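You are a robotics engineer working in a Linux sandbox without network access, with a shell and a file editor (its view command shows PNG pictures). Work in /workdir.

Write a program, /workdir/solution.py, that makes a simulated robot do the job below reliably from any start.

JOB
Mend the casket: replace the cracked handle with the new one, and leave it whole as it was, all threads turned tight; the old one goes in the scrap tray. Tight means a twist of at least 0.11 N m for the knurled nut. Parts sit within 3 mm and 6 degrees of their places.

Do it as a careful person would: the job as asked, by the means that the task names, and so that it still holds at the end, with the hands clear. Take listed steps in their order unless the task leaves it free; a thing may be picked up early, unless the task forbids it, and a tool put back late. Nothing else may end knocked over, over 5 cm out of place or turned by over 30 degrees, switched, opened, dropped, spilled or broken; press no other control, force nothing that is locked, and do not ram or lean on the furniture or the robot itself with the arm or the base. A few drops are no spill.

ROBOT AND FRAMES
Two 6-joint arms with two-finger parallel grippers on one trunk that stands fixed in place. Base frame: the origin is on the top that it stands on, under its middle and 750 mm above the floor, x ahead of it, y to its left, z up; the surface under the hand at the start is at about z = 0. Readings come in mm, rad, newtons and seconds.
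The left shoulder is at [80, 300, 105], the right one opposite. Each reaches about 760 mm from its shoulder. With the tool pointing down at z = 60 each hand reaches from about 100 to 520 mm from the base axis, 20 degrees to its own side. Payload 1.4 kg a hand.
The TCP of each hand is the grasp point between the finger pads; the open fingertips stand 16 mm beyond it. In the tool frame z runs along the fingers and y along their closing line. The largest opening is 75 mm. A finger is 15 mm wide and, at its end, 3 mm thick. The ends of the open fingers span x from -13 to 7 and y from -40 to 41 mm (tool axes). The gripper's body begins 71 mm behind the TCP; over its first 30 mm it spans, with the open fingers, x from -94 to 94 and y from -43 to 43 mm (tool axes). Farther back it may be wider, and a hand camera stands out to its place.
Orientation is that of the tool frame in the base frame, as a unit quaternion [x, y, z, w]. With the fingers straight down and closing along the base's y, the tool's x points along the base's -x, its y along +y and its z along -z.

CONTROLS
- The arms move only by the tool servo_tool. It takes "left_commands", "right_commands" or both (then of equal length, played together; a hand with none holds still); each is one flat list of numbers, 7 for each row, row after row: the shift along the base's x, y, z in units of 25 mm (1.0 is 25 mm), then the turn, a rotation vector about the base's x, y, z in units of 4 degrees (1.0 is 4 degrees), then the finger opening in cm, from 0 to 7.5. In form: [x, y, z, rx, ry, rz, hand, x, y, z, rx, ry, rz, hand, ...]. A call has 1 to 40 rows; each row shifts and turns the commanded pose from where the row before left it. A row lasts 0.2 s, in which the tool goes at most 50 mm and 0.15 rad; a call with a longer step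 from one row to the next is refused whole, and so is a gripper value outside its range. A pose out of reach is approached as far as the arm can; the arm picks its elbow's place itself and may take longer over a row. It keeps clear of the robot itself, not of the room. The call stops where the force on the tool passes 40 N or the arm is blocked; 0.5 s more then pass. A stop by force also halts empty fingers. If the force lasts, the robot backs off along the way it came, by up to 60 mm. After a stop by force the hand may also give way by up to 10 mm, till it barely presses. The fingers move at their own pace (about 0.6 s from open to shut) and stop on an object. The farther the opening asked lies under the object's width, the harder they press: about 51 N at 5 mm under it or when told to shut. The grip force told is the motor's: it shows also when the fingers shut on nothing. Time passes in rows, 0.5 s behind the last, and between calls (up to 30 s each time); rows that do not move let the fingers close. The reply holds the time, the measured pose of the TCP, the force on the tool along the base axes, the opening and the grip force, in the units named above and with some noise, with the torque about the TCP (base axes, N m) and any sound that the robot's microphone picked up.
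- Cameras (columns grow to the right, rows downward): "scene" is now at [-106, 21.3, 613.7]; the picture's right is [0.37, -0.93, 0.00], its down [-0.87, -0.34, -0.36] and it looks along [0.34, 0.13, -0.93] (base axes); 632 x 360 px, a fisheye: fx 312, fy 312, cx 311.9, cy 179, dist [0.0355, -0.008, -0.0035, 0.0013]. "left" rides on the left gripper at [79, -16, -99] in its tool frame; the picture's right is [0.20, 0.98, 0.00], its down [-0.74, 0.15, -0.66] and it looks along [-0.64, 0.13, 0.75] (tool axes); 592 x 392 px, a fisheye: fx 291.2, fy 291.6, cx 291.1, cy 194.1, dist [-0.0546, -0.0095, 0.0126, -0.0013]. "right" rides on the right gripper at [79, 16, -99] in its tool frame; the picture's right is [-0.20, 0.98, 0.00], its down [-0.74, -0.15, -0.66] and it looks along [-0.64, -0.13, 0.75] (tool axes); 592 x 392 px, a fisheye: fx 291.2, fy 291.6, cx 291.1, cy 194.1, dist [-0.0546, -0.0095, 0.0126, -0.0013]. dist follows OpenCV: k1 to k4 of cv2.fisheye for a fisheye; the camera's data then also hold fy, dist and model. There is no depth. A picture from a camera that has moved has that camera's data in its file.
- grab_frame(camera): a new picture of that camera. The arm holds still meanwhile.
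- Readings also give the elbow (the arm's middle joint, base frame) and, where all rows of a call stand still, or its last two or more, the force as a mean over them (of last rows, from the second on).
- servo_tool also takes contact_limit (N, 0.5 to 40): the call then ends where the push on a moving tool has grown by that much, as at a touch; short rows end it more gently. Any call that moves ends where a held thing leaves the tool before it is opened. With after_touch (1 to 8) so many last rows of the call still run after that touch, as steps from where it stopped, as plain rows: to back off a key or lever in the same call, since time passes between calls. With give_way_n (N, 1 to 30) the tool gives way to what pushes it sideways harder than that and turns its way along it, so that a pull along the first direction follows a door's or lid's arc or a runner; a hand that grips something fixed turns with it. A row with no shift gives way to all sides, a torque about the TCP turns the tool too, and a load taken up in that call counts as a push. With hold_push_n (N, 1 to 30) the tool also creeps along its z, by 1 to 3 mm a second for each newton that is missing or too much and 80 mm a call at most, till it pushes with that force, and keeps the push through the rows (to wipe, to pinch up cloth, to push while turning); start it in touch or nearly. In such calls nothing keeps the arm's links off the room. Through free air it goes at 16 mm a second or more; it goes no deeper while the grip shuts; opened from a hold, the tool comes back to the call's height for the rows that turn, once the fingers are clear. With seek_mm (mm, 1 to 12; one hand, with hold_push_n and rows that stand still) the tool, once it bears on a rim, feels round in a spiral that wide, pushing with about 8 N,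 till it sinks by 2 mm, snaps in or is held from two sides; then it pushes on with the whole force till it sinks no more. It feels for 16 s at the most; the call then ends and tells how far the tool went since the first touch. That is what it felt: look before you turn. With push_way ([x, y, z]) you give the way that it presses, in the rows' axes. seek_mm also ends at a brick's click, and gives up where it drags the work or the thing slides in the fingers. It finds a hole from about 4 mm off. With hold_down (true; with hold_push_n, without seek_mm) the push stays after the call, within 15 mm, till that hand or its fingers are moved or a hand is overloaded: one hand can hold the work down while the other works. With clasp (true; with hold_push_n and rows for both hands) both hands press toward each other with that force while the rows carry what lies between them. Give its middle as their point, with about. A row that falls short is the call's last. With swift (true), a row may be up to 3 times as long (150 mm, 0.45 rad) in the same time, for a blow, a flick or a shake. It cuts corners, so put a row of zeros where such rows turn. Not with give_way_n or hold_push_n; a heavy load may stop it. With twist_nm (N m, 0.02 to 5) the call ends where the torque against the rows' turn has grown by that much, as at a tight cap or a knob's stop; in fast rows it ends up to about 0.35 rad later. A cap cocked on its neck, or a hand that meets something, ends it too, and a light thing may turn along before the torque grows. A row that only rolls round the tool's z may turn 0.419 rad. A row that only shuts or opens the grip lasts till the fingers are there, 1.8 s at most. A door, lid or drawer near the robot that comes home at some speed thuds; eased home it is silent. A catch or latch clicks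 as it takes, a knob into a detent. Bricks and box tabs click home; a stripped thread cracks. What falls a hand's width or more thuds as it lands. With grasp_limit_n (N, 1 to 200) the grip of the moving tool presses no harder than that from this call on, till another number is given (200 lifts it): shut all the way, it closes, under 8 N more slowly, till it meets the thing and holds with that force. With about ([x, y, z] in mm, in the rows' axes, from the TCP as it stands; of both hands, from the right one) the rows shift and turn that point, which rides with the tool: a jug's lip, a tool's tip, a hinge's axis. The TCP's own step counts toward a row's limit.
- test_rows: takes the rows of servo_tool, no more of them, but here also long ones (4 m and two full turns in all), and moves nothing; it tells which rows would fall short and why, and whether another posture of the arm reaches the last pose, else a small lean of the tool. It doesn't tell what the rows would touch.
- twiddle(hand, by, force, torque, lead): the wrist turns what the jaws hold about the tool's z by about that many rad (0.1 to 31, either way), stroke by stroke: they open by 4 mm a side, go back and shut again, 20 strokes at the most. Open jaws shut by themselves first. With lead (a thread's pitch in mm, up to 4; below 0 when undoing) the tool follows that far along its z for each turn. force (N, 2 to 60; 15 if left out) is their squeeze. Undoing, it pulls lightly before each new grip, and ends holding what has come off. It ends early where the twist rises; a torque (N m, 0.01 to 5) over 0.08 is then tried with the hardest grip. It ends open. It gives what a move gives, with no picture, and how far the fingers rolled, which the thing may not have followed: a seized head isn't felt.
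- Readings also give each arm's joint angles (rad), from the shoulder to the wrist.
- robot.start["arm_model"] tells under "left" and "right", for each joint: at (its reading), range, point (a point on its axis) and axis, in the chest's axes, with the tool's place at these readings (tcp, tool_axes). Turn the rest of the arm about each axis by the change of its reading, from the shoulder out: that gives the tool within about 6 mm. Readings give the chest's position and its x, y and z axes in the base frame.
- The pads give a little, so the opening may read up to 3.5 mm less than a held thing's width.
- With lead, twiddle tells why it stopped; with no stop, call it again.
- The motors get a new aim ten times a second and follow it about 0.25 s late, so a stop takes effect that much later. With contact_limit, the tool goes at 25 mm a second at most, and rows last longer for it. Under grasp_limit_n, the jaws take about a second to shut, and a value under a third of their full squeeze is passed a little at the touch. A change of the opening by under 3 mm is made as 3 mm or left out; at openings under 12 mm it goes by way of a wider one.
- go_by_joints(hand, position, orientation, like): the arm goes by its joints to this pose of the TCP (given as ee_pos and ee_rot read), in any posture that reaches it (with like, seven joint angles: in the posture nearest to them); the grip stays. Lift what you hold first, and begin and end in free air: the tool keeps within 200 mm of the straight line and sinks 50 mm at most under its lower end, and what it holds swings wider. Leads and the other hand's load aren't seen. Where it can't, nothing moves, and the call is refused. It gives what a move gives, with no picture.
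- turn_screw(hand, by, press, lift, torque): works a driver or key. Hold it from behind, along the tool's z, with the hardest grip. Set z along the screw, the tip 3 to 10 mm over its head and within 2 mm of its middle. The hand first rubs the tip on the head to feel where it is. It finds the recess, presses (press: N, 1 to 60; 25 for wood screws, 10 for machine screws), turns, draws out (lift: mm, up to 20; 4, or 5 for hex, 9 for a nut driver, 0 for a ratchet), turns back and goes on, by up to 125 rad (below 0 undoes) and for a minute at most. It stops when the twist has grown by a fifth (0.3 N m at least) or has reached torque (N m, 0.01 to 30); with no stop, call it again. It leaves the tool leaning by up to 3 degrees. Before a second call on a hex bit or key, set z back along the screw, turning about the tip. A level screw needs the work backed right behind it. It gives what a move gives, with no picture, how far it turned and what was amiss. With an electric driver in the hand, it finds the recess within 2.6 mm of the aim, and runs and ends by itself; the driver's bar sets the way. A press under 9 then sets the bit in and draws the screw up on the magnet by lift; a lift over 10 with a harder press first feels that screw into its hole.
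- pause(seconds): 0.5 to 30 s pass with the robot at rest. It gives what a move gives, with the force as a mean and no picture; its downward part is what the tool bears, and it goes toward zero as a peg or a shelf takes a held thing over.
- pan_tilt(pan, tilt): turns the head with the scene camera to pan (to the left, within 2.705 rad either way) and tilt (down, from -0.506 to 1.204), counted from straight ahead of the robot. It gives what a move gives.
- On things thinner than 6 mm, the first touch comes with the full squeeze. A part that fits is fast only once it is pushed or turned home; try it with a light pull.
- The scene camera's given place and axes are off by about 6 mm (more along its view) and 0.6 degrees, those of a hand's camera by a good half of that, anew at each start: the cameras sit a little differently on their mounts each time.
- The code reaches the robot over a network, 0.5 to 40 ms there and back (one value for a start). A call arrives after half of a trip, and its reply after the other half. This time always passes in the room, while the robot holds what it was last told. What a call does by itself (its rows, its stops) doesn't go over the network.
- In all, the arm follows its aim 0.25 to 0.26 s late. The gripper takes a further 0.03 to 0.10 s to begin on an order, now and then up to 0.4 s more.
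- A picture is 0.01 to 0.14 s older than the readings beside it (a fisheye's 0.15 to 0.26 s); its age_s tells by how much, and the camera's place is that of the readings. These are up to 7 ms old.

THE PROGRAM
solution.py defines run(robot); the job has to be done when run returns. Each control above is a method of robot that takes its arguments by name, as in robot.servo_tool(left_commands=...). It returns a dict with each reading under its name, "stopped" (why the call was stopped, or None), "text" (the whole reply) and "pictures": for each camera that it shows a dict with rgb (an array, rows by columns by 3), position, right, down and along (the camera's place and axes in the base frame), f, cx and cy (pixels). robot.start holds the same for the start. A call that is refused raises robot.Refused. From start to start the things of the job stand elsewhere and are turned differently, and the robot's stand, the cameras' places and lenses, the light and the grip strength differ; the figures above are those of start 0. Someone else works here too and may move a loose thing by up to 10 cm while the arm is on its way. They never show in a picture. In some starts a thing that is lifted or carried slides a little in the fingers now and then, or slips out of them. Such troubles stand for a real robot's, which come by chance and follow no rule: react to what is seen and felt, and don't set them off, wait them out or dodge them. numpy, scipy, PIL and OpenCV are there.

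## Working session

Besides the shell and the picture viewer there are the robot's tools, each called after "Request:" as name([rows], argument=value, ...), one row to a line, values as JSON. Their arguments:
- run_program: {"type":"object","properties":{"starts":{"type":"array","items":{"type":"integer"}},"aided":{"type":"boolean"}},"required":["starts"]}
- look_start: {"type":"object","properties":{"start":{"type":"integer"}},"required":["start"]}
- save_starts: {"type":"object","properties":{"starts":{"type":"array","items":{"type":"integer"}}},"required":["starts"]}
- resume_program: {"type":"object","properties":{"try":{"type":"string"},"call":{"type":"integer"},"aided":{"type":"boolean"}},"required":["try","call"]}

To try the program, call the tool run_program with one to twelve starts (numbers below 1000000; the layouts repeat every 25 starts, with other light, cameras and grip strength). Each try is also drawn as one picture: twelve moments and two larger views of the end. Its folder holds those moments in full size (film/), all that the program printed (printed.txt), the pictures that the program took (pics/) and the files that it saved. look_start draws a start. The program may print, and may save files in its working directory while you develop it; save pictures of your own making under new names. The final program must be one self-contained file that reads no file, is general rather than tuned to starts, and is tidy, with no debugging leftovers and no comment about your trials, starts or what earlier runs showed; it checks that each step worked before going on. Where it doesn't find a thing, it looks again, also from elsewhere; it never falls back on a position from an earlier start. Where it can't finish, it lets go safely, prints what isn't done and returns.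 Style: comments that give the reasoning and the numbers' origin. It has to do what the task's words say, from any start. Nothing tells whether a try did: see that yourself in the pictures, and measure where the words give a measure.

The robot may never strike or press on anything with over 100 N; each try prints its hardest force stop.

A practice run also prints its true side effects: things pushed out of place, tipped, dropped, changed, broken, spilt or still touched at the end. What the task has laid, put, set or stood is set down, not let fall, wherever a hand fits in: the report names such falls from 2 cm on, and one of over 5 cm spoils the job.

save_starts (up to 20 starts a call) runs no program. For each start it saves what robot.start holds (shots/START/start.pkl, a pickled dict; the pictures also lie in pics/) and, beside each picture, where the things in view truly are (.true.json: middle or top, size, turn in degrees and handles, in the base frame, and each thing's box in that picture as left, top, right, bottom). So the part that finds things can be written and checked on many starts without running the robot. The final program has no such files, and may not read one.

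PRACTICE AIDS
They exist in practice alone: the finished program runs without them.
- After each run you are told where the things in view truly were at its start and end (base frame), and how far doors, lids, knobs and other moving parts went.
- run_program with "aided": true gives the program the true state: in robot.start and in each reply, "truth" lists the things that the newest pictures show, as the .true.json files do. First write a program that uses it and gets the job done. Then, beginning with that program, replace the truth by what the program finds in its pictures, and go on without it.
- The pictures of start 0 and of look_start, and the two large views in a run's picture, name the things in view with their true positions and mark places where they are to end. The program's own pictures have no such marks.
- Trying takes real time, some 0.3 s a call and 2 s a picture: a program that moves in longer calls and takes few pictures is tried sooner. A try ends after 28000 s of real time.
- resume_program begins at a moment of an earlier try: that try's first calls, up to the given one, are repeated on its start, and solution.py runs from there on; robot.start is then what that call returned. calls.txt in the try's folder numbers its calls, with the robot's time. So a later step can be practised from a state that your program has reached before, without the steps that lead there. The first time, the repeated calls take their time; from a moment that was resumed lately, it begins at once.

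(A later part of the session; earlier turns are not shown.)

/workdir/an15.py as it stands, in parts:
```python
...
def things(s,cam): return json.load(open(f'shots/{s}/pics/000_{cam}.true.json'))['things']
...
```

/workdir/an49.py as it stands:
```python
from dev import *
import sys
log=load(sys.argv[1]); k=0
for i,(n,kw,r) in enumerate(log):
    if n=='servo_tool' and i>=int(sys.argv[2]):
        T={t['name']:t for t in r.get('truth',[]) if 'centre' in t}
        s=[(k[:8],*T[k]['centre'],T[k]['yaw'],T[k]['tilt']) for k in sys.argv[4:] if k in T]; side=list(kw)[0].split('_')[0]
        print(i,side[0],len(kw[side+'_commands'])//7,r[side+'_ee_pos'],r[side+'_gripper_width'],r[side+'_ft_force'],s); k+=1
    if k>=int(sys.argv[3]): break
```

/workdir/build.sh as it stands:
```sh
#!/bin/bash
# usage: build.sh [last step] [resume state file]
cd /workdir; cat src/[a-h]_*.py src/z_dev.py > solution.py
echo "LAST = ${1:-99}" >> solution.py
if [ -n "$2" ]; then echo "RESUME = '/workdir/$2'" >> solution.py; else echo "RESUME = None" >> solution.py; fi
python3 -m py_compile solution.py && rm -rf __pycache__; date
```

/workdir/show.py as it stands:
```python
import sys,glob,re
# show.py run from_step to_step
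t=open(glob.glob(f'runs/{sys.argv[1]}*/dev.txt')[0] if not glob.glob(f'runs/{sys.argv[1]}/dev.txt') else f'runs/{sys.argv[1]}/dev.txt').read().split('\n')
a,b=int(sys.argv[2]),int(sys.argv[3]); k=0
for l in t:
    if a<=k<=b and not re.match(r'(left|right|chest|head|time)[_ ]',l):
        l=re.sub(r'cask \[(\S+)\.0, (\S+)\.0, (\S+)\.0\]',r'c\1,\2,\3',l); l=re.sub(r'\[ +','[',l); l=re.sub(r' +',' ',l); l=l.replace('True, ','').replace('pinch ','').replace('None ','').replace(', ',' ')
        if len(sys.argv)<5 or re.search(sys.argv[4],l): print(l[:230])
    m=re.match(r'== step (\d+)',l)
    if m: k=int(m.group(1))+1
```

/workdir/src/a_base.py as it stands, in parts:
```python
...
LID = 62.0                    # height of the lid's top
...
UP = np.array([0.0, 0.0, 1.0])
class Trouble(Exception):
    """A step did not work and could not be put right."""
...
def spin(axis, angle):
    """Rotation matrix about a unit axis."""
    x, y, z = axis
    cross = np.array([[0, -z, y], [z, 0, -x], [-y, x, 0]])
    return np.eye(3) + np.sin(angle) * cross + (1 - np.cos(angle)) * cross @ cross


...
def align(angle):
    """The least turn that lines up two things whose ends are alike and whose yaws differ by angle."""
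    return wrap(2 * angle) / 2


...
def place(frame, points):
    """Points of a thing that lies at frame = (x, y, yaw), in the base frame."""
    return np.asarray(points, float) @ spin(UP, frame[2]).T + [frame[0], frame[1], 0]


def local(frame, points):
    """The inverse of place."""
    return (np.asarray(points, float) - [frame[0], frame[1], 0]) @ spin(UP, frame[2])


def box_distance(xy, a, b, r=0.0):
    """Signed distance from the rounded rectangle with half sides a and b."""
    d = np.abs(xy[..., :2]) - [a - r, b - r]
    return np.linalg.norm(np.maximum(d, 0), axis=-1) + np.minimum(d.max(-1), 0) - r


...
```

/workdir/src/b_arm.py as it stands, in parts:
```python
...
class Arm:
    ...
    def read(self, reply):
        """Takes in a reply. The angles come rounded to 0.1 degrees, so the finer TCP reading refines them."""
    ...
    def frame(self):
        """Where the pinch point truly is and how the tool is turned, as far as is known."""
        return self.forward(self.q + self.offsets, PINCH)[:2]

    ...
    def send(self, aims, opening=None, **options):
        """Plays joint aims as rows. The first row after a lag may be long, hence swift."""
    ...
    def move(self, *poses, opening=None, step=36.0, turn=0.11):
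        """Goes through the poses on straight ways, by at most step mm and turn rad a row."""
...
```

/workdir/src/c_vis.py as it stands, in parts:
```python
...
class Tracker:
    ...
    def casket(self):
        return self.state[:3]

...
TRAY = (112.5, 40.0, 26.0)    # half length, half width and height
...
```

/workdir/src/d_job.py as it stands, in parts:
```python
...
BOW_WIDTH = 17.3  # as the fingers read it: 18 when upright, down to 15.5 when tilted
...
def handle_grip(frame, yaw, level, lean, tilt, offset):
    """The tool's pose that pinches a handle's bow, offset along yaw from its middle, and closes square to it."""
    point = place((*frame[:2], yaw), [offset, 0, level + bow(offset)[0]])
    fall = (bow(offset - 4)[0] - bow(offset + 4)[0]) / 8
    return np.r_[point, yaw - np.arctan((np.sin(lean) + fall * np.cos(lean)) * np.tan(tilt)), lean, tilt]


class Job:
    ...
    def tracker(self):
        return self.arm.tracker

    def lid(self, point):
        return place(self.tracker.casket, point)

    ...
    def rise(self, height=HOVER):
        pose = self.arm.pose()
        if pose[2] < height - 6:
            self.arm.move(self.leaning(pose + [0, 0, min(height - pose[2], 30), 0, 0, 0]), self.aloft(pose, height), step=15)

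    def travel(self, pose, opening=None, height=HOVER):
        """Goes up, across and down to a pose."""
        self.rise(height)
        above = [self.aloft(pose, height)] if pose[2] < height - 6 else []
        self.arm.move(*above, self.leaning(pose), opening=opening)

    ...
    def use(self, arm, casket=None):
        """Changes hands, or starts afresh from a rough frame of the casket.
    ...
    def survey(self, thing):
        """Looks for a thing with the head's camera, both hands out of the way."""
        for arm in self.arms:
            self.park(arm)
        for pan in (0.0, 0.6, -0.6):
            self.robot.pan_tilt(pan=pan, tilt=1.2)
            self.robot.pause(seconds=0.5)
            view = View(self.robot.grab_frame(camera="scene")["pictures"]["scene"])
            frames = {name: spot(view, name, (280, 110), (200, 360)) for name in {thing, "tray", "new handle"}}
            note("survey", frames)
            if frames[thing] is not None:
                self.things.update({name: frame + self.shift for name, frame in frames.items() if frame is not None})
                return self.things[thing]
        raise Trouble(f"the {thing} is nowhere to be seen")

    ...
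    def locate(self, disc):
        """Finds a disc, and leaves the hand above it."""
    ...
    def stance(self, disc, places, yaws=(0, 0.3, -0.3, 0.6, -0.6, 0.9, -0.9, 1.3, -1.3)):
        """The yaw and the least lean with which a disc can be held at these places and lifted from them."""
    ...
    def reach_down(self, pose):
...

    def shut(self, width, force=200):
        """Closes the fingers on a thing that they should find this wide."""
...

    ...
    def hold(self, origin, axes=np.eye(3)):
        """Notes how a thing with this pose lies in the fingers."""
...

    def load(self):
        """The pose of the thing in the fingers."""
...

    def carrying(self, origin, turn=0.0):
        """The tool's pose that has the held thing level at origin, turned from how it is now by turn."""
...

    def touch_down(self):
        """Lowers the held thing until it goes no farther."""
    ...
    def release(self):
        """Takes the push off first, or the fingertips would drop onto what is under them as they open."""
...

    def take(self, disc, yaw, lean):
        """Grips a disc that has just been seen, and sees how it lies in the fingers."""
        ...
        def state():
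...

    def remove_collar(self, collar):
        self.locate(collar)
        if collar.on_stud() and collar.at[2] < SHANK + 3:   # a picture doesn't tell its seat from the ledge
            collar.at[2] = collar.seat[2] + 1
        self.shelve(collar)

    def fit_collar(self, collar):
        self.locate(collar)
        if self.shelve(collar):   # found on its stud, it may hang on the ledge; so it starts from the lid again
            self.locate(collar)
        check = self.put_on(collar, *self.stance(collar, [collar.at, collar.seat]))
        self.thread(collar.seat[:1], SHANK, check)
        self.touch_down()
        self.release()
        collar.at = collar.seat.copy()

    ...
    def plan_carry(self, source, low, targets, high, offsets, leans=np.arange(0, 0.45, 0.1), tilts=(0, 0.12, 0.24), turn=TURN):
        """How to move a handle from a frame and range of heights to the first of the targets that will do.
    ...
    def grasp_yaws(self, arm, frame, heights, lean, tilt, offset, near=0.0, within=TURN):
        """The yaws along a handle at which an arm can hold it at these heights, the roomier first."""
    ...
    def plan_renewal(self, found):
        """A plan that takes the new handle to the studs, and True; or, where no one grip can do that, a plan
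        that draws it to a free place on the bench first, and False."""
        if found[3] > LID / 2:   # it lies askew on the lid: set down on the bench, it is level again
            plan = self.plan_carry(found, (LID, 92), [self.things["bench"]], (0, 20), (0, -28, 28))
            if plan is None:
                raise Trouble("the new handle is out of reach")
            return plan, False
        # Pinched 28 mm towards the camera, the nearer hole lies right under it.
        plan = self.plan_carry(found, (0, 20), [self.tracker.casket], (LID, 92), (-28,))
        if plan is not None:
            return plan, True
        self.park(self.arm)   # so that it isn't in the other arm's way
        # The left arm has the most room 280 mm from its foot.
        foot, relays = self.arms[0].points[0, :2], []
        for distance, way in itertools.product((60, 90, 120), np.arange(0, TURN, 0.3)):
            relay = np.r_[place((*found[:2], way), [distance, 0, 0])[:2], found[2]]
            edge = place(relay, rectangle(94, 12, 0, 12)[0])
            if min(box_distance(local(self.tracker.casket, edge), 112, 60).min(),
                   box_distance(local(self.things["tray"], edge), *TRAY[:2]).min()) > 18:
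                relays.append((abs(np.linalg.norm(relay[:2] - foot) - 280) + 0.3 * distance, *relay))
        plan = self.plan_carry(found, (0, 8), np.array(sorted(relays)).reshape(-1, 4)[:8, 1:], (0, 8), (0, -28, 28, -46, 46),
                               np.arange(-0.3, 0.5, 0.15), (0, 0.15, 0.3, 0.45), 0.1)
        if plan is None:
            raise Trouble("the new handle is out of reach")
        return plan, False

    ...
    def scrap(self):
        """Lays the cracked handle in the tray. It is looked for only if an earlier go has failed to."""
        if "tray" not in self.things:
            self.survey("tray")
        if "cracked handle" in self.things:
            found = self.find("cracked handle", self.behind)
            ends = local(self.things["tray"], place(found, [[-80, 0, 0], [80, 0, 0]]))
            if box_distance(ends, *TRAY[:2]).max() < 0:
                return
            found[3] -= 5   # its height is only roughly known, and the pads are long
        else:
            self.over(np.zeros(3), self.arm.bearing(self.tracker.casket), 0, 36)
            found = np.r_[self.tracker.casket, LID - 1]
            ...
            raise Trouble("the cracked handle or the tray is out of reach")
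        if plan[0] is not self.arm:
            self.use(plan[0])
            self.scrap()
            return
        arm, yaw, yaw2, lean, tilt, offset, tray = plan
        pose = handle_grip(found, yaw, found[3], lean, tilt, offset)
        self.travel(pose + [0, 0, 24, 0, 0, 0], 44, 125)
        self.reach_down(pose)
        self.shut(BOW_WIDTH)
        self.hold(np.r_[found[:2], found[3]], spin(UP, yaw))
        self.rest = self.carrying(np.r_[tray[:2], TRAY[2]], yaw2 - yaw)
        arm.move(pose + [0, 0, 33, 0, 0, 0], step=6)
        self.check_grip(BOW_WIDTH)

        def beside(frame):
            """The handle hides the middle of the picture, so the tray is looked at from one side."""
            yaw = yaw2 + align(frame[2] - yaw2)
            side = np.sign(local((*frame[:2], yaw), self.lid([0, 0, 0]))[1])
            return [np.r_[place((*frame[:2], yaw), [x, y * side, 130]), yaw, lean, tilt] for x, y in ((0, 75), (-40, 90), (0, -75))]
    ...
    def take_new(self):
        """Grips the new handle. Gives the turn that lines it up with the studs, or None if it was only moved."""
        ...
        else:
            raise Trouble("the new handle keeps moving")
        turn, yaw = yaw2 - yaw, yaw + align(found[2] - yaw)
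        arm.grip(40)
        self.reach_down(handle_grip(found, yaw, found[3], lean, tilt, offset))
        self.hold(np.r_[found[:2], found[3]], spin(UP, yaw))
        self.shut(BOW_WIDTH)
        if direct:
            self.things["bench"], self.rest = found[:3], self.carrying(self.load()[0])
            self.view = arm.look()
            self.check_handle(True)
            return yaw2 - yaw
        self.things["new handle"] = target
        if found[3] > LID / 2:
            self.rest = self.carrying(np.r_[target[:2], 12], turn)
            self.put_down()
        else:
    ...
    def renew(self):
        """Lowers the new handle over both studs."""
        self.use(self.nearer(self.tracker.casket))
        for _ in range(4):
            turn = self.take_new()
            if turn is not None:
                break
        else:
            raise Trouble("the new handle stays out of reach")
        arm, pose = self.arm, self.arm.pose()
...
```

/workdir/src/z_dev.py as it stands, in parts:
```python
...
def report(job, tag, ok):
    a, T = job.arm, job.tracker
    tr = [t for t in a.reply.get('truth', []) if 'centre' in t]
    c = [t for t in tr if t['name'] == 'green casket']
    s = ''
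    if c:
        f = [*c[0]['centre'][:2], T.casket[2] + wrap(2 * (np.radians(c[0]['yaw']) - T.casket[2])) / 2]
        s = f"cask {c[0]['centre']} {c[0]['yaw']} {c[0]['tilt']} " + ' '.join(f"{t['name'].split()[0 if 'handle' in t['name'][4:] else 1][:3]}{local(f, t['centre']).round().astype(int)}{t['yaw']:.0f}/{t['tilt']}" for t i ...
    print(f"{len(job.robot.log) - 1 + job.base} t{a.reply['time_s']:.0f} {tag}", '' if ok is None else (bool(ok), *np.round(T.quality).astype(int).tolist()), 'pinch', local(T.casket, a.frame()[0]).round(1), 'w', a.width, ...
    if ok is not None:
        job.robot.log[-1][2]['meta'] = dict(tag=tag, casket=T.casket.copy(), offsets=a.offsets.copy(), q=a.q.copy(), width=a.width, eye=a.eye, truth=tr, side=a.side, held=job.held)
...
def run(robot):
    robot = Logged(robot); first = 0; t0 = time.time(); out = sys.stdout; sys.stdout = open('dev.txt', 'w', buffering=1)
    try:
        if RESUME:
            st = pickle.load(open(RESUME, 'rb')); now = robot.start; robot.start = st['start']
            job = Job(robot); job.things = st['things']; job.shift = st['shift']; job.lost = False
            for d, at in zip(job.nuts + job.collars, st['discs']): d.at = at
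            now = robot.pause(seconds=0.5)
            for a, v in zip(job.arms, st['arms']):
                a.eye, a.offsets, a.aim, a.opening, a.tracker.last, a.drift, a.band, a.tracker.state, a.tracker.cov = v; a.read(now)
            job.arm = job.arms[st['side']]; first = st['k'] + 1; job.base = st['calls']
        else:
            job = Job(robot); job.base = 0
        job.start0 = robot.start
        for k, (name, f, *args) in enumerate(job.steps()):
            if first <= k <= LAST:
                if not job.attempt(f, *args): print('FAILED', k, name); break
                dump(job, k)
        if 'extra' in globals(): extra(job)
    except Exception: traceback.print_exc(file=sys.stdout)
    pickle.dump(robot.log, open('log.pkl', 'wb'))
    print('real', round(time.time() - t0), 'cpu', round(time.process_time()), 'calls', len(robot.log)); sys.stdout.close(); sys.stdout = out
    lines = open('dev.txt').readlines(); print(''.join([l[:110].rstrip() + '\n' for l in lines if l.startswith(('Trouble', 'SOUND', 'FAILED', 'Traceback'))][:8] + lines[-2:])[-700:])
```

```bash
cd /workdir && python3 - <<'E'
p='src/d_job.py'; s=open(p).read()
def rep(a,b,n=1):
    global s
    assert s.count(a)==n,(a,s.count(a)); s=s.replace(a,b)
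a=s.index('''        if "cracked handle" in self.things:'''); b=s.index("        self.reach_down(pose)\n        self.shut(BOW_WIDTH)")
s=s[:a]+'''        untouched = "cracked handle" not in self.things
        if untouched:
            self.things["cracked handle"], level = self.tracker.casket.copy(), LID - 1
        else:
            found = self.find("cracked handle", self.behind)
            ends = local(self.things["tray"], place(found, [[-80, 0, 0], [80, 0, 0]]))
            if box_distance(ends, *TRAY[:2]).max() < 0:
                return
            level = found[3] - 5   # only roughly known, but the pads are long
        plan = self.plan_carry(self.things["cracked handle"], (level, level + 32), [self.things["tray"]], (4, 40), (0, 14, 28))
        if plan is None:
            raise Trouble("the cracked handle or the tray is out of reach")
        arm, yaw, yaw2, lean, tilt, offset, _ = plan
        self.use(arm)
        found, tray = self.things["cracked handle"], self.things["tray"]
        self.travel(handle_grip(found, yaw, level + 24, lean, tilt, offset), 44)
        if untouched:
            self.fix("over")
            found = self.tracker.casket
        yaw += align(found[2] - yaw)
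        pose = handle_grip(found, yaw, level, lean, tilt, offset)
'''+s[b:]
rep("""        self.hold(np.r_[found[:2], found[3]], spin(UP, yaw))
        self.rest = self.carrying(np.r_[tray[:2], TRAY[2]], yaw2 - yaw)""","""        self.hold(np.r_[found[:2], level], spin(UP, yaw))
        self.rest = self.carrying(np.r_[tray[:2], TRAY[2]], yaw2 - yaw)""")
rep("""            plan = self.plan_carry(found, (LID, 92), [self.things["bench"]], (0, 20), (0, -28, 28))
""","""            plan = self.plan_carry(found, (LID, 92), [self.things.get("free place", found)], (0, 20), (0, -28, 28))
""")
rep('self.things["bench"], self.rest','self.things["free place"], self.rest')
open(p,'w').write(s)
E
cat > src/h_fault.py <<'E'
import os, re
def drop(job):
    print('FAULT drop at', local(job.tracker.casket, job.arm.frame()[0]).round())
    job.arm.send([job.arm.aim], 50); job.arm.send([job.arm.aim], 0)
def inject(job):
    c = [t for t in job.robot.start['truth'] if t['name'] == 'green casket'][0]['centre']
    key = min(LAYOUT, key=lambda k: np.hypot(*(np.array(LAYOUT[k]) - c[:2]))); fault = FAULTS.get(key, ''); print('FAULT', key, fault)
    done = set(); count = {}
    def once(name, n=1):
        count[name] = count.get(name, 0) + 1
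        return name in fault and count[name] == n
    def after(obj, meth, f):
        g = getattr(obj, meth)
        def h(*a, **k):
            r = g(*a, **k); f(*a, **k); return r
        setattr(obj, meth, h)
    def before(obj, meth, f):
        g = getattr(obj, meth)
        def h(*a, **k):
            f(*a, **k); return g(*a, **k)
        setattr(obj, meth, h)
    def carry(disc, target, turn=0):
        if disc.kind == 'nut' and target is disc.shelf and once('A'): drop(job)
        if disc.kind == 'collar' and target is disc.seat and once('B'): drop(job)
        if disc.kind == 'nut' and target is disc.seat and once('L'): drop(job)
    after(job, 'carry', carry)
    def find(thing, v):
        if thing == 'tray' and once('C'): drop(job)
        if thing == 'tray' and once('J'): job.things['tray'] = job.things['tray'] + [70, 60, 0.2]
    before(job, 'find', find)
    def glance(thing):
        if thing == 'tray' and once('D'): drop(job)
    before(job, 'glance', glance)
    def fix(tag='', needed=True):
        if tag == 'handle over' and once('F'): drop(job)
        if tag == 'lowered' and job.arm.width < 20 and once('G'): drop(job)
    before(job, 'fix', fix)
    def aloft(pose, height, arm=None):
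        if height == 122 and once('E'): job.arm.move(pose + [0, 0, 25, 0, 0, 0], step=10); drop(job)
    before(job, 'aloft', aloft)
    def collar(disc):
        if once('H'): job.tracker.state[:3] += [55, -45, 0.2]
    before(job, 'remove_collar', collar)
    def fit(disc):
        for name, at in (('I', disc.shelf + [0, -70, -LID]), ('M', disc.shelf * [-0.2, 1, 1])):
            if once(name):
                keep = disc.shelf; job.locate(disc); disc.shelf = at; job.take(disc, *job.stance(disc, [disc.at]))
                job.carry(disc, at); job.arm.move(job.carrying(job.lid(at + 4 * UP)), step=8); job.touch_down(); job.release(); job.rise()
                disc.shelf = keep; disc.at = keep.copy(); print('FAULT moved')
    before(job, 'fit_collar', fit)
    def renew():
        if once('K'):
            job.use(job.arms[1]); found = job.find('new handle', job.behind); target = np.r_[found[:2] + [40, -80], found[2]]
            g = job.plan_renewal
            job.plan_renewal = lambda f: ((job.arms[1], *[job.grasp_yaws(job.arms[1], f, (0, 8), 0, 0, 0)[0]] * 2, 0, 0, 0, target), False)
            job.take_new(); job.plan_renewal = g; job.rise(); print('FAULT moved')
    before(job, 'renew', renew)
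E
python3 - <<'E' >> src/h_fault.py
import json,glob
L={}
for k in range(25):
    for f in glob.glob(f'/workdir/shots/{k}/pics/*.true.json'):
        d=json.load(open(f)); d=d if isinstance(d,list) else d.get('things',d)
        for t in d:
            if t['name']=='green casket' and 'centre' in t: L[k]=t['centre'][:2]
print('LAYOUT =',L)
print("FAULTS = {0: 'AE', 2: 'CB', 3: 'DL', 4: 'FM', 5: 'HG', 6: 'JI', 1: 'K', 9: 'CF'}")
E
sed -i "s/        job.start0 = robot.start/        job.start0 = robot.start\n        if 'inject' in globals(): inject(job)/; s/('Trouble', 'SOUND', 'FAILED', 'Traceback')/('Trouble', 'FAULT', 'FAILED', 'Traceback')/; s/\[:8\] + lines\[-2:\])\[-700:\]/[:12] + lines[-2:])[-900:]/" src/z_dev.py; ./build.sh
```

```text
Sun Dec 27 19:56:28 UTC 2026
```

Request:
run_program(starts=[125,126,127,128,129,130,131,134], aided=true)

```text
start 125: the program ran to its end; ended at 1005 s after 683 calls; force stops 0; side effects: none; picture: runs/029_start125/film.png
truly, at the start (base frame, mm): green casket middle [201.0, 122.0, 42.0], turned -92.0 degrees; new handle middle [387.0, 112.0, 18.0], turned 56.0 degrees; knurled nut middle [205.0, 202.0, 81.0], turned -92.0 degrees; knurled nut middle [199.0, 42.0, 81.0], turned -92.0 degrees; cracked handle middle [202.0, 122.0, 79.0], turned -92.0 degrees; scrap tray top [245.0, 367.0, 4.0], turned -90.0 degrees; red box bag middle [395.0, -380.0, 56.0], turned -90.0 degrees; corner guard middle [352.0, -188.0, 21.0], turned 180.0 degrees; leather rosette middle [417.0, -155.0, 27.0], turned -90.0 degrees; corner guard middle [292.0, -188.0, 21.0], turned 180.0 degrees; peg board middle [357.0, -155.0, 15.0], turned -90.0 degrees; scrap tray middle [245.0, 367.0, 13.0], turned -90.0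 degrees; corner guard middle [352.0, -122.0, 21.0], turned 90.0 degrees; corner guard middle [292.0, -122.0, 21.0], turned 90.0 degrees; beeswax stick middle [370.0, 520.0, 28.0], turned -82.0 degrees; leaflet middle [639.0, -380.0, 133.0], turned -90.0 degrees
truly, at the end (base frame, mm): green casket middle [202.0, 120.0, 42.0], turned -91.0 degrees; new handle middle [203.0, 119.0, 79.0], turned -91.0 degrees; handle collar middle [205.0, 200.0, 71.0], turned -91.0 degrees; handle collar middle [201.0, 40.0, 71.0], turned -99.0 degrees; knurled nut middle [205.0, 200.0, 81.0], turned -130.0 degrees; knurled nut middle [201.0, 40.0, 81.0], turned -124.0 degrees; cracked handle middle [242.0, 368.0, 22.0], turned 0.0 degrees; scrap tray top [245.0, 367.0, 4.0], turned -90.0 degrees; red box bag middle [395.0, -380.0, 56.0], turned -90.0 degrees; scrap tray middle [245.0, 367.0, 13.0], turned -90.0 degrees; black spindle nut middle [290.0, 510.0, 8.0], turned -90.0 degrees; beeswax stick middle [370.0, 520.0, 28.0], turned -82.0 degrees; felt buff middle [310.0, 590.0, 9.0], turned -90.0 degrees; corner guard middle [292.0, -188.0, 21.0], turned 180.0 degrees; corner guard middle [352.0, -188.0, 21.0], turned 180.0 degrees; steel collar middle [135.0, 610.0, 5.0], turned -90.0 degrees
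FAULT 0 AE
FAULT drop at [49. 38. 98.]
Trouble: a part has slipped out of the fingers
FAULT drop at [  50. -172.   43.]
Trouble: the fingers are 0 mm apart, not 17
== step 11 done at call 683
real 659 cpu 29 calls 684

start 126: the program ran to its end; ended at 673 s after 505 calls; force stops 0; side effects: none; picture: runs/029_start126/film.png
truly, at the start (base frame, mm): green casket middle [379.0, 109.0, 42.0], turned -70.0 degrees; new handle middle [386.0, -76.0, 18.0], turned -173.0 degrees; handle collar middle [352.0, 184.0, 71.0], turned -70.0 degrees; handle collar middle [408.0, 34.0, 71.0], turned -70.0 degrees; knurled nut middle [352.0, 184.0, 81.0], turned -70.0 degrees; knurled nut middle [408.0, 34.0, 81.0], turned -70.0 degrees; cracked handle middle [380.0, 109.0, 79.0], turned -70.0 degrees; scrap tray top [245.0, 317.0, 4.0], turned -90.0 degrees; corner guard middle [352.0, -238.0, 21.0], turned 180.0 degrees; leather rosette middle [417.0, -205.0, 27.0], turned -90.0 degrees; peg board middle [357.0, -205.0, 15.0], turned -90.0 degrees; corner guard middle [292.0, -238.0, 21.0], turned 180.0 degrees; red box bag middle [395.0, -430.0, 56.0], turned -90.0 degrees; corner guard middle [352.0, -172.0, 21.0], turned 90.0 degrees; scrap tray middle [245.0, 317.0, 13.0], turned -90.0 degrees; corner guard middle [292.0, -172.0, 21.0], turned 90.0 degrees
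truly, at the end (base frame, mm): green casket middle [376.0, 109.0, 42.0], turned -71.0 degrees; new handle middle [415.0, -118.0, 11.0], turned -170.0 degrees; handle collar middle [359.0, 51.0, 66.0], turned -70.0 degrees; knurled nut middle [398.0, 171.0, 69.0], turned -78.0 degrees; knurled nut middle [429.0, 74.0, 69.0], turned 85.0 degrees; corner guard middle [356.0, -201.0, 21.0], turned 96.0 degrees; leather rosette middle [423.0, -228.0, 27.0], turned -85.0 degrees; peg board middle [363.0, -233.0, 15.0], turned -85.0 degrees; corner guard middle [297.0, -205.0, 21.0], turned 94.0 degrees; corner guard middle [361.0, -265.0, 21.0], turned -175.0 degrees; red box bag middle [395.0, -430.0, 56.0], turned -90.0 degrees; corner guard middle [302.0, -270.0, 21.0], turned -176.0 degrees; leaflet middle [639.0, -430.0, 133.0], turned -90.0 degrees; leaflet middle [629.0, 157.0, 133.0], turned -89.0 degrees; masking frame middle [355.0, -800.0, 16.0], turned 0.0 degrees; frame rest middle [355.0, -800.0, 6.0], turned 0.0 degrees
FAULT 1 K
Trouble: a nut is still on its thread
FAULT moved
Trouble: the new handle has slid in the fingers
Trouble: the new handle has slid in the fingers
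Trouble: the left arm was stopped: stopped in row 4 (left hand): the held thing left the tool; the commanded p
FAILED 6 fitting the new handle
FAILED 6 fitting the new handle
real 406 cpu 30 calls 506

start 127: the program ran to its end; ended at 1035 s after 733 calls; force stops 0; side effects: none; picture: runs/029_start127/film.png
truly, at the start (base frame, mm): green casket middle [312.0, 130.0, 42.0], turned -62.0 degrees; new handle middle [289.0, -91.0, 18.0], turned 166.0 degrees; handle collar middle [277.0, 201.0, 71.0], turned -62.0 degrees; handle collar middle [351.0, 60.0, 71.0], turned -62.0 degrees; knurled nut middle [277.0, 201.0, 81.0], turned -62.0 degrees; knurled nut middle [351.0, 60.0, 81.0], turned -62.0 degrees; cracked handle middle [314.0, 131.0, 79.0], turned -62.0 degrees; scrap tray top [245.0, 317.0, 4.0], turned -90.0 degrees; corner guard middle [352.0, -238.0, 21.0], turned 180.0 degrees; leather rosette middle [417.0, -205.0, 27.0], turned -90.0 degrees; peg board middle [357.0, -205.0, 15.0], turned -90.0 degrees; corner guard middle [292.0, -238.0, 21.0], turned 180.0 degrees; red box bag middle [395.0, -430.0, 56.0], turned -90.0 degrees; corner guard middle [352.0, -172.0, 21.0], turned 90.0 degrees; scrap tray middle [245.0, 317.0, 13.0], turned -90.0 degrees; corner guard middle [292.0, -172.0, 21.0], turned 90.0 degrees
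truly, at the end (base frame, mm): green casket middle [311.0, 130.0, 42.0], turned -63.0 degrees; new handle middle [313.0, 132.0, 79.0], turned 117.0 degrees; handle collar middle [348.0, 60.0, 71.0], turned -62.0 degrees; knurled nut middle [276.0, 202.0, 81.0], turned -105.0 degrees; knurled nut middle [349.0, 60.0, 81.0], turned 150.0 degrees; cracked handle middle [241.0, 321.0, 22.0], turned 0.0 degrees; scrap tray top [245.0, 317.0, 4.0], turned -90.0 degrees; red box bag middle [395.0, -430.0, 56.0], turned -90.0 degrees; black spindle nut middle [290.0, 460.0, 8.0], turned -90.0 degrees; beeswax stick middle [370.0, 470.0, 28.0], turned -82.0 degrees; scrap tray middle [245.0, 317.0, 13.0], turned -90.0 degrees; felt buff middle [310.0, 540.0, 9.0], turned -90.0 degrees; corner guard middle [292.0, -238.0, 21.0], turned 180.0 degrees; orange guide nut middle [390.0, 545.0, 8.0], turned -90.0 degrees; corner guard middle [352.0, -238.0, 21.0], turned 180.0 degrees; steel collar middle [135.0, 560.0, 5.0], turned -90.0 degrees
FAULT 2 CB
FAULT drop at [ -0.  -1. 121.]
Trouble: the fingers are 0 mm apart, not 17
FAULT drop at [79.  2. 96.]
Trouble: the fingers are 0 mm apart, not 26
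Trouble: a nut doesn't catch its thread
== step 11 done at call 733
real 687 cpu 29 calls 734

start 128: the program ran to its end; ended at 659 s after 512 calls; force stops 0; side effects: none; picture: runs/029_start128/film.png
truly, at the start (base frame, mm): green casket middle [164.0, 38.0, 42.0], turned -115.0 degrees; new handle middle [381.0, 48.0, 18.0], turned 144.0 degrees; knurled nut middle [199.0, 110.0, 81.0], turned -115.0 degrees; knurled nut middle [132.0, -35.0, 81.0], turned -115.0 degrees; cracked handle middle [166.0, 37.0, 79.0], turned -115.0 degrees; scrap tray top [245.0, 267.0, 4.0], turned -90.0 degrees; leather rosette middle [417.0, -255.0, 27.0], turned -90.0 degrees; corner guard middle [352.0, -288.0, 21.0], turned 180.0 degrees; peg board middle [357.0, -255.0, 15.0], turned -90.0 degrees; corner guard middle [352.0, -222.0, 21.0], turned 90.0 degrees; corner guard middle [292.0, -288.0, 21.0], turned 180.0 degrees; beeswax stick middle [370.0, 420.0, 28.0], turned -82.0 degrees; corner guard middle [292.0, -222.0, 21.0], turned 90.0 degrees; scrap tray middle [245.0, 267.0, 13.0], turned -90.0 degrees; black spindle nut middle [290.0, 410.0, 8.0], turned -90.0 degrees; red box bag middle [395.0, -480.0, 56.0], turned -90.0 degrees
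truly, at the end (base frame, mm): green casket middle [163.0, 39.0, 42.0], turned -115.0 degrees; new handle middle [164.0, 38.0, 80.0], turned 65.0 degrees; handle collar middle [197.0, 111.0, 71.0], turned -113.0 degrees; handle collar middle [130.0, -34.0, 71.0], turned -119.0 degrees; knurled nut middle [152.0, 102.0, 69.0], turned -114.0 degrees; knurled nut middle [107.0, 7.0, 69.0], turned -68.0 degrees; cracked handle middle [238.0, 269.0, 22.0], turned -1.0 degrees; scrap tray top [245.0, 267.0, 4.0], turned -90.0 degrees; red box bag middle [395.0, -480.0, 56.0], turned -90.0 degrees; corner guard middle [292.0, -288.0, 21.0], turned 180.0 degrees; corner guard middle [352.0, -288.0, 21.0], turned 180.0 degrees; peg board middle [357.0, -255.0, 15.0], turned -90.0 degrees; corner guard middle [292.0, -222.0, 21.0], turned 90.0 degrees; corner guard middle [352.0, -222.0, 21.0], turned 90.0 degrees; leather rosette middle [417.0, -255.0, 27.0], turned -90.0 degrees; scrap tray middle [245.0, 267.0, 13.0], turned -90.0 degrees
FAULT 3 DL
FAULT drop at [177. -11. 130.]
Trouble: the fingers are 0 mm apart, not 17
FAULT drop at [-81.   1.  96.]
Trouble: the fingers are 0 mm apart, not 24
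Trouble: the nut has slid in the fingers
Trouble: the nut has slid in the fingers
FAILED 9 tightening a nut
FAILED 9 tightening a nut
real 433 cpu 30 calls 513

start 129: the program ran to its end; ended at 438 s after 312 calls; force stops 0; side effects: none; picture: runs/029_start129/film.png
truly, at the start (base frame, mm): green casket middle [328.0, 132.0, 42.0], turned -65.0 degrees; new handle middle [299.0, -71.0, 18.0], turned 13.0 degrees; handle collar middle [296.0, 205.0, 71.0], turned -65.0 degrees; handle collar middle [363.0, 60.0, 71.0], turned -65.0 degrees; knurled nut middle [296.0, 205.0, 81.0], turned -65.0 degrees; knurled nut middle [363.0, 60.0, 81.0], turned -65.0 degrees; cracked handle middle [329.0, 132.0, 79.0], turned -65.0 degrees; scrap tray top [245.0, 317.0, 4.0], turned -90.0 degrees; corner guard middle [352.0, -238.0, 21.0], turned 180.0 degrees; leather rosette middle [417.0, -205.0, 27.0], turned -90.0 degrees; peg board middle [357.0, -205.0, 15.0], turned -90.0 degrees; corner guard middle [292.0, -238.0, 21.0], turned 180.0 degrees; red box bag middle [395.0, -430.0, 56.0], turned -90.0 degrees; corner guard middle [352.0, -172.0, 21.0], turned 90.0 degrees; scrap tray middle [245.0, 317.0, 13.0], turned -90.0 degrees; corner guard middle [292.0, -172.0, 21.0], turned 90.0 degrees
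truly, at the end (base frame, mm): green casket middle [325.0, 134.0, 42.0], turned -65.0 degrees; new handle middle [326.0, 134.0, 80.0], turned -65.0 degrees; handle collar middle [271.0, 165.0, 66.0], turned -66.0 degrees; handle collar middle [312.0, 74.0, 66.0], turned -64.0 degrees; knurled nut middle [339.0, 196.0, 69.0], turned -89.0 degrees; knurled nut middle [379.0, 106.0, 69.0], turned -79.0 degrees; cracked handle middle [244.0, 317.0, 22.0], turned 0.0 degrees; scrap tray top [245.0, 317.0, 4.0], turned -90.0 degrees; red box bag middle [395.0, -430.0, 56.0], turned -90.0 degrees; corner guard middle [292.0, -238.0, 21.0], turned 180.0 degrees; scrap tray middle [245.0, 317.0, 13.0], turned -90.0 degrees; corner guard middle [352.0, -238.0, 21.0], turned 180.0 degrees; leaflet middle [608.0, 130.0, 133.0], turned -95.0 degrees; peg board middle [357.0, -205.0, 15.0], turned -90.0 degrees; corner guard middle [292.0, -172.0, 21.0], turned 90.0 degrees; leather rosette middle [417.0, -205.0, 27.0], turned -90.0 degrees
FAULT 4 FM
FAULT drop at [-27.  -1. 119.]
Trouble: the fingers are 0 mm apart, not 17
Trouble: the fingers are 0 mm apart, not 17
Trouble: the fingers are 0 mm apart, not 17
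FAILED 6 fitting the new handle
FAILED 6 fitting the new handle
real 282 cpu 15 calls 313

start 130: the program ran to its end; ended at 1169 s after 799 calls; force stops 0; side effects: none; picture: runs/029_start130/film.png
truly, at the start (base frame, mm): green casket middle [275.0, 139.0, 42.0], turned -97.0 degrees; new handle middle [318.0, -73.0, 18.0], turned 20.0 degrees; handle collar middle [287.0, 218.0, 71.0], turned -97.0 degrees; knurled nut middle [287.0, 218.0, 81.0], turned -97.0 degrees; knurled nut middle [266.0, 59.0, 81.0], turned -97.0 degrees; cracked handle middle [276.0, 139.0, 79.0], turned -97.0 degrees; scrap tray top [245.0, 317.0, 4.0], turned -90.0 degrees; corner guard middle [352.0, -238.0, 21.0], turned 180.0 degrees; leather rosette middle [417.0, -205.0, 27.0], turned -90.0 degrees; peg board middle [357.0, -205.0, 15.0], turned -90.0 degrees; red box bag middle [395.0, -430.0, 56.0], turned -90.0 degrees; corner guard middle [292.0, -238.0, 21.0], turned 180.0 degrees; corner guard middle [352.0, -172.0, 21.0], turned 90.0 degrees; scrap tray middle [245.0, 317.0, 13.0], turned -90.0 degrees; corner guard middle [292.0, -172.0, 21.0], turned 90.0 degrees; beeswax stick middle [370.0, 470.0, 28.0], turned -82.0 degrees
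truly, at the end (base frame, mm): green casket middle [274.0, 138.0, 42.0], turned -97.0 degrees; new handle middle [275.0, 137.0, 79.0], turned 84.0 degrees; handle collar middle [285.0, 218.0, 71.0], turned -97.0 degrees; handle collar middle [265.0, 59.0, 71.0], turned -95.0 degrees; knurled nut middle [285.0, 217.0, 81.0], turned -176.0 degrees; knurled nut middle [266.0, 58.0, 81.0], turned -166.0 degrees; cracked handle middle [242.0, 318.0, 22.0], turned 0.0 degrees; scrap tray top [245.0, 317.0, 4.0], turned -90.0 degrees; red box bag middle [395.0, -430.0, 56.0], turned -90.0 degrees; black spindle nut middle [290.0, 460.0, 8.0], turned -90.0 degrees; beeswax stick middle [370.0, 470.0, 28.0], turned -82.0 degrees; scrap tray middle [245.0, 317.0, 13.0], turned -90.0 degrees; felt buff middle [310.0, 540.0, 9.0], turned -90.0 degrees; corner guard middle [292.0, -238.0, 21.0], turned 180.0 degrees; orange guide nut middle [390.0, 545.0, 8.0], turned -90.0 degrees; corner guard middle [352.0, -238.0, 21.0], turned 180.0 degrees
FAULT 5 HG
Trouble: the casket is not where it was
FAULT drop at [ 28.  -0. 101.]
Trouble: the fingers are 0 mm apart, not 17
== step 11 done at call 799
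real 762 cpu 35 calls 800

start 131: the program ran to its end; ended at 948 s after 703 calls; force stops 0; side effects: none; picture: runs/029_start131/film.png
truly, at the start (base frame, mm): green casket middle [331.0, 113.0, 42.0], turned -67.0 degrees; new handle middle [273.0, -92.0, 18.0], turned 14.0 degrees; handle collar middle [301.0, 188.0, 71.0], turned -67.0 degrees; handle collar middle [363.0, 40.0, 71.0], turned -67.0 degrees; knurled nut middle [301.0, 188.0, 81.0], turned -67.0 degrees; knurled nut middle [363.0, 40.0, 81.0], turned -67.0 degrees; cracked handle middle [332.0, 114.0, 79.0], turned -67.0 degrees; scrap tray top [245.0, 317.0, 4.0], turned -90.0 degrees; corner guard middle [352.0, -238.0, 21.0], turned 180.0 degrees; leather rosette middle [417.0, -205.0, 27.0], turned -90.0 degrees; peg board middle [357.0, -205.0, 15.0], turned -90.0 degrees; red box bag middle [395.0, -430.0, 56.0], turned -90.0 degrees; corner guard middle [292.0, -238.0, 21.0], turned 180.0 degrees; corner guard middle [352.0, -172.0, 21.0], turned 90.0 degrees; scrap tray middle [245.0, 317.0, 13.0], turned -90.0 degrees; corner guard middle [292.0, -172.0, 21.0], turned 90.0 degrees
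truly, at the end (base frame, mm): green casket middle [309.0, 100.0, 42.0], turned -46.0 degrees; new handle middle [250.0, 97.0, 80.0], turned 138.0 degrees; handle collar middle [247.0, 112.0, 66.0], turned -46.0 degrees; handle collar middle [249.0, 27.0, 4.0], turned -65.0 degrees; knurled nut middle [300.0, 164.0, 69.0], turned -59.0 degrees; knurled nut middle [371.0, 89.0, 69.0], turned -63.0 degrees; cracked handle middle [258.0, 318.0, 22.0], turned 1.0 degrees; scrap tray top [245.0, 317.0, 4.0], turned -90.0 degrees; red box bag middle [395.0, -430.0, 56.0], turned -90.0 degrees; corner guard middle [292.0, -238.0, 21.0], turned 180.0 degrees; corner guard middle [352.0, -238.0, 21.0], turned 180.0 degrees; corner guard middle [292.0, -172.0, 21.0], turned 90.0 degrees; corner guard middle [352.0, -172.0, 21.0], turned 90.0 degrees; leaflet middle [571.0, 120.0, 133.0], turned -83.0 degrees; peg board middle [357.0, -205.0, 15.0], turned -90.0 degrees; leather rosette middle [417.0, -205.0, 27.0], turned -90.0 degrees
FAULT 6 JI
FAULT moved
Trouble: the collar has slid in the fingers
Trouble: the fingers are 0 mm apart, not 26
Trouble: the fingers are 0 mm apart, not 26
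FAILED 7 putting back a collar
FAILED 7 putting back a collar
real 620 cpu 29 calls 704

start 134: the program ran to its end; ended at 545 s after 373 calls; force stops 0; side effects: scrap tray was pushed out of place; fin nut1 was pushed out of place; picture: runs/029_start134/film.png
truly, at the start (base frame, mm): green casket middle [357.0, 20.0, 42.0], turned -91.0 degrees; new handle middle [169.0, 99.0, 18.0], turned 137.0 degrees; handle collar middle [360.0, 100.0, 71.0], turned -91.0 degrees; handle collar middle [357.0, -60.0, 71.0], turned -91.0 degrees; knurled nut middle [360.0, 100.0, 81.0], turned -91.0 degrees; knurled nut middle [357.0, -60.0, 81.0], turned -91.0 degrees; cracked handle middle [359.0, 20.0, 79.0], turned -91.0 degrees; scrap tray top [245.0, 317.0, 4.0], turned -90.0 degrees; corner guard middle [352.0, -238.0, 21.0], turned 180.0 degrees; leather rosette middle [417.0, -205.0, 27.0], turned -90.0 degrees; red box bag middle [395.0, -430.0, 56.0], turned -90.0 degrees; peg board middle [357.0, -205.0, 15.0], turned -90.0 degrees; corner guard middle [292.0, -238.0, 21.0], turned 180.0 degrees; corner guard middle [352.0, -172.0, 21.0], turned 90.0 degrees; scrap tray middle [245.0, 317.0, 13.0], turned -90.0 degrees; corner guard middle [292.0, -172.0, 21.0], turned 90.0 degrees
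truly, at the end (base frame, mm): green casket middle [332.0, 276.0, 42.0], turned -93.0 degrees; new handle middle [260.0, 282.0, 55.0], turned 106.0 degrees; handle collar middle [299.0, 328.0, 66.0], turned -93.0 degrees; handle collar middle [293.0, 453.0, 13.0], turned 25.0 degrees; knurled nut middle [377.0, 325.0, 69.0], turned -96.0 degrees; knurled nut middle [295.0, 453.0, 24.0], turned -9.0 degrees; cracked handle middle [222.0, 412.0, 22.0], turned 32.0 degrees; scrap tray top [224.0, 410.0, 4.0], turned -59.0 degrees; scrap tray middle [224.0, 410.0, 13.0], turned -59.0 degrees; red box bag middle [395.0, -430.0, 56.0], turned -90.0 degrees; brass spacer middle [215.0, 465.0, 6.0], turned -90.0 degrees; corner guard middle [292.0, -238.0, 21.0], turned 180.0 degrees; steel collar middle [145.0, 490.0, 5.0], turned -90.0 degrees; black spindle nut middle [266.0, 510.0, 8.0], turned -72.0 degrees; corner guard middle [352.0, -238.0, 21.0], turned 180.0 degrees; beeswax stick middle [370.0, 470.0, 28.0], turned -82.0 degrees
FAULT 9 CF
FAULT drop at [  0.  -1. 109.]
Trouble: the fingers are 0 mm apart, not 17
Trouble: the new handle can't be made out
Trouble: the new handle can't be made out
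Trouble: the new handle can't be made out
FAILED 6 fitting the new handle
FAILED 6 fitting the new handle
real 377 cpu 50 calls 374
```

```bash
cd /workdir && python3 show.py 029_start134 5 6 | grep -v "sink\|nudge" | head -30; python3 an49.py 029_start134 250 26 'green casket' 'cracked handle' | cut -c1-190
```

```text
 plan 0 [-1.45 -0. 0. 0.12 0. ] [241.53 305.58 0. ]
246 t396 over (330 9 2 3) [0.5 0.3 110.8] w 44.3 F [5.3 -7.6 2.8] Mz 0.02 c373,37,42 -84.0 0 cra[0 2 80]-84/0
FAULT drop at [0. -1. 109.]
 measure tray 0 0.6 1.0 [239.84 323.52 0.01 0. ]
Trouble: the fingers are 0 mm apart not 17
 plan 0 [-1.47 0.01 0.1 0. 0. ] [239.84 323.52 0.01]
 measure tray 0 0.71 0.76 [217.38 419.62 0.58 0. ]
 tray close [211.5 414.62 0.56] 0.7733333333333333
 touch 2.6 [-3.9 -1.7 0.9]
 touch 4.0 [-3.7 -2.3 0.4]
 touch 0.8 [-1.6 -0.9 6.2]
 scrapped at [210.74 413.55 0.26]
== step 5 done at call 298
 survey {'new handle': array([280.  296.  2.23]) 'tray': array([220.  404.  0.63])}
 measure new handle 62.0 0.74 0.48 [246.94 281.5 1.91 52.84]
 measure new handle 0 0.76 0.39 [280.95 284.55 2.17 -1.86]
 measure new handle 62.0 0.71 0.46 [242.76 278.2 2.04 54.23]
 measure new handle 0 0.76 0.39 [279.34 285.07 2.11 -1.83]
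 measure new handle 62.0 0.63 0.47 [245.06 289.3 2.03 48.86]
 measure new handle 0 0.8 0.5 [277.11 282.61 2.1 -3.49]
Trouble: the new handle can't be made out
 measure new handle 62.0 0.76 0.47 [249.32 282.09 1.92 52.7 ]
 measure new handle 0 0.77 0.43 [282.38 287.11 2.15 -3.99]
 measure new handle 62.0 0.72 0.49 [243.11 277.27 2.04 54.45]
 measure new handle 0 0.74 0.4 [270.53 296.78 2.13 1.95]
 measure new handle 62.0 0.63 0.36 [240.06 294.93 2.09 53.32]
 measure new handle 0 0.81 0.54 [277.69 283.03 2.1 -2.46]
 survey {'new handle': array([277.  299.  2.23]) 'tray': array([220.  404.  0.63])}
 measure new handle 62.0 0.74 0.47 [247.04 282.21 1.92 53.64]
 measure new handle 0 0.73 0.43 [282.91 288.03 2.16 -6.5 ]
250 l 1 [373.3, 28.0, 125.4] 49.7 [-1.4, 1.7, -2.5] [('green ca', 373.0, 37.0, 42.0, -84.0, 0), ('cracked ', 374.0, 38.0, 80.0, -85.0, 0)]
251 l 1 [372.5, 28.7, 125.4] 0.0 [-4.1, 4.1, -4.0] [('green ca', 373.0, 37.0, 42.0, -84.0, 0), ('cracked ', 374.0, 38.0, 80.0, -85.0, 0)]
252 l 2 [370.4, 29.0, 140.2] 0.0 [4.0, -5.3, 1.9] [('green ca', 373.0, 37.0, 42.0, -84.0, 0), ('cracked ', 374.0, 38.0, 80.0, -85.0, 0)]
253 l 15 [243.8, 223.1, 143.0] 0.0 [3.3, -2.0, 2.5] [('green ca', 373.0, 37.0, 42.0, -84.0, 0), ('cracked ', 374.0, 38.0, 80.0, -85.0, 0)]
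256 l 1 [243.1, 223.2, 142.2] 0.0 [-1.0, 0.1, -2.3] [('green ca', 373.0, 37.0, 42.0, -84.0, 0), ('cracked ', 374.0, 38.0, 80.0, -85.0, 0)]
257 l 1 [243.3, 223.4, 142.2] 36.0 [-0.3, 0.5, -0.7] [('green ca', 373.0, 37.0, 42.0, -84.0, 0), ('cracked ', 374.0, 38.0, 80.0, -85.0, 0)]
259 l 8 [329.6, 68.1, 151.2] 75.1 [-4.2, 5.0, -4.8] [('green ca', 373.0, 37.0, 42.0, -84.0, 0), ('cracked ', 374.0, 38.0, 80.0, -85.0, 0)]
264 l 8 [373.3, 28.6, 125.9] 43.9 [-5.4, 4.0, -2.5] [('green ca', 373.0, 37.0, 42.0, -84.0, 0), ('cracked ', 374.0, 38.0, 80.0, -85.0, 0)]
265 l 5 [372.6, 30.3, 95.8] 43.9 [6.2, -5.9, 2.4] [('green ca', 373.0, 37.0, 42.0, -84.0, 0), ('cracked ', 374.0, 38.0, 80.0, -85.0, 0)]
266 l 3 [373.0, 30.0, 96.1] 43.9 [2.2, -1.0, -1.2] [('green ca', 373.0, 37.0, 42.0, -84.0, 0), ('cracked ', 374.0, 38.0, 80.0, -85.0, 0)]
267 l 1 [372.9, 30.3, 96.4] 43.9 [1.3, -0.3, -2.8] [('green ca', 373.0, 37.0, 42.0, -84.0, 0), ('cracked ', 374.0, 38.0, 80.0, -85.0, 0)]
268 l 1 [372.8, 30.4, 101.5] 43.9 [3.1, -2.9, 0.1] [('green ca', 373.0, 37.0, 42.0, -84.0, 0), ('cracked ', 374.0, 38.0, 80.0, -85.0, 0)]
269 l 3 [373.1, 30.9, 96.4] 43.9 [-5.4, 4.1, -2.1] [('green ca', 373.0, 37.0, 42.0, -84.0, 0), ('cracked ', 374.0, 38.0, 80.0, -85.0, 0)]
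270 l 3 [373.1, 30.8, 97.8] 43.9 [3.0, -2.2, -1.7] [('green ca', 373.0, 37.0, 42.0, -84.0, 0), ('cracked ', 374.0, 38.0, 80.0, -85.0, 0)]
271 l 1 [373.4, 31.2, 97.9] 43.9 [-0.3, -2.1, -2.3] [('green ca', 373.0, 37.0, 42.0, -84.0, 0), ('cracked ', 374.0, 38.0, 80.0, -85.0, 0)]
272 l 1 [373.5, 31.6, 98.2] 43.9 [0.6, 0.0, -3.7] [('green ca', 373.0, 37.0, 42.0, -84.0, 0), ('cracked ', 374.0, 38.0, 80.0, -85.0, 0)]
273 l 1 [373.6, 31.2, 101.5] 43.9 [0.7, -1.0, -3.1] [('green ca', 373.0, 37.0, 42.0, -84.0, 0), ('cracked ', 374.0, 38.0, 80.0, -85.0, 0)]
274 l 1 [373.6, 31.0, 102.2] 18.0 [1.7, -2.2, -0.4] [('green ca', 373.0, 37.0, 42.0, -84.0, 0), ('cracked ', 374.0, 38.0, 80.0, -85.0, 0)]
275 l 7 [371.3, 28.3, 120.5] 18.0 [-6.6, 5.9, -10.6] [('green ca', 372.0, 39.0, 45.0, -85.0, 1), ('cracked ', 373.0, 37.0, 99.0, -85.0, 8)]
276 l 4 [373.0, 26.9, 124.4] 18.0 [5.0, -5.1, -4.7] [('green ca', 372.0, 39.0, 44.0, -85.0, 1), ('cracked ', 373.0, 36.0, 102.0, -85.0, 10)]
277 l 15 [242.6, 245.7, 144.1] 18.0 [3.4, -1.7, 2.3] [('green ca', 332.0, 276.0, 42.0, -93.0, 0), ('cracked ', 242.0, 248.0, 123.0, 0.0, 10)]
280 l 10 [220.6, 419.1, 85.6] 18.0 [1.2, -1.2, 0.7] [('green ca', 332.0, 276.0, 42.0, -93.0, 0), ('cracked ', 222.0, 412.0, 65.0, 32.0, 11)]
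283 l 6 [222.0, 419.0, 53.9] 18.2 [-1.5, -0.6, 5.7] [('green ca', 332.0, 276.0, 42.0, -93.0, 0), ('cracked ', 224.0, 413.0, 33.0, 32.0, 7)]
284 l 2 [220.1, 418.8, 50.9] 18.0 [-0.5, -0.4, 4.4] [('green ca', 332.0, 276.0, 42.0, -93.0, 0), ('cracked ', 223.0, 412.0, 30.0, 32.0, 5)]
285 l 2 [220.0, 418.7, 50.3] 18.0 [-1.3, -0.1, 2.4] [('green ca', 332.0, 276.0, 42.0, -93.0, 0), ('cracked ', 223.0, 412.0, 29.0, 32.0, 5)]
286 l 3 [220.4, 418.7, 49.0] 18.0 [-4.0, -1.6, 2.0] [('green ca', 332.0, 276.0, 42.0, -93.0, 0), ('cracked ', 223.0, 412.0, 27.0, 32.0, 4)]
```

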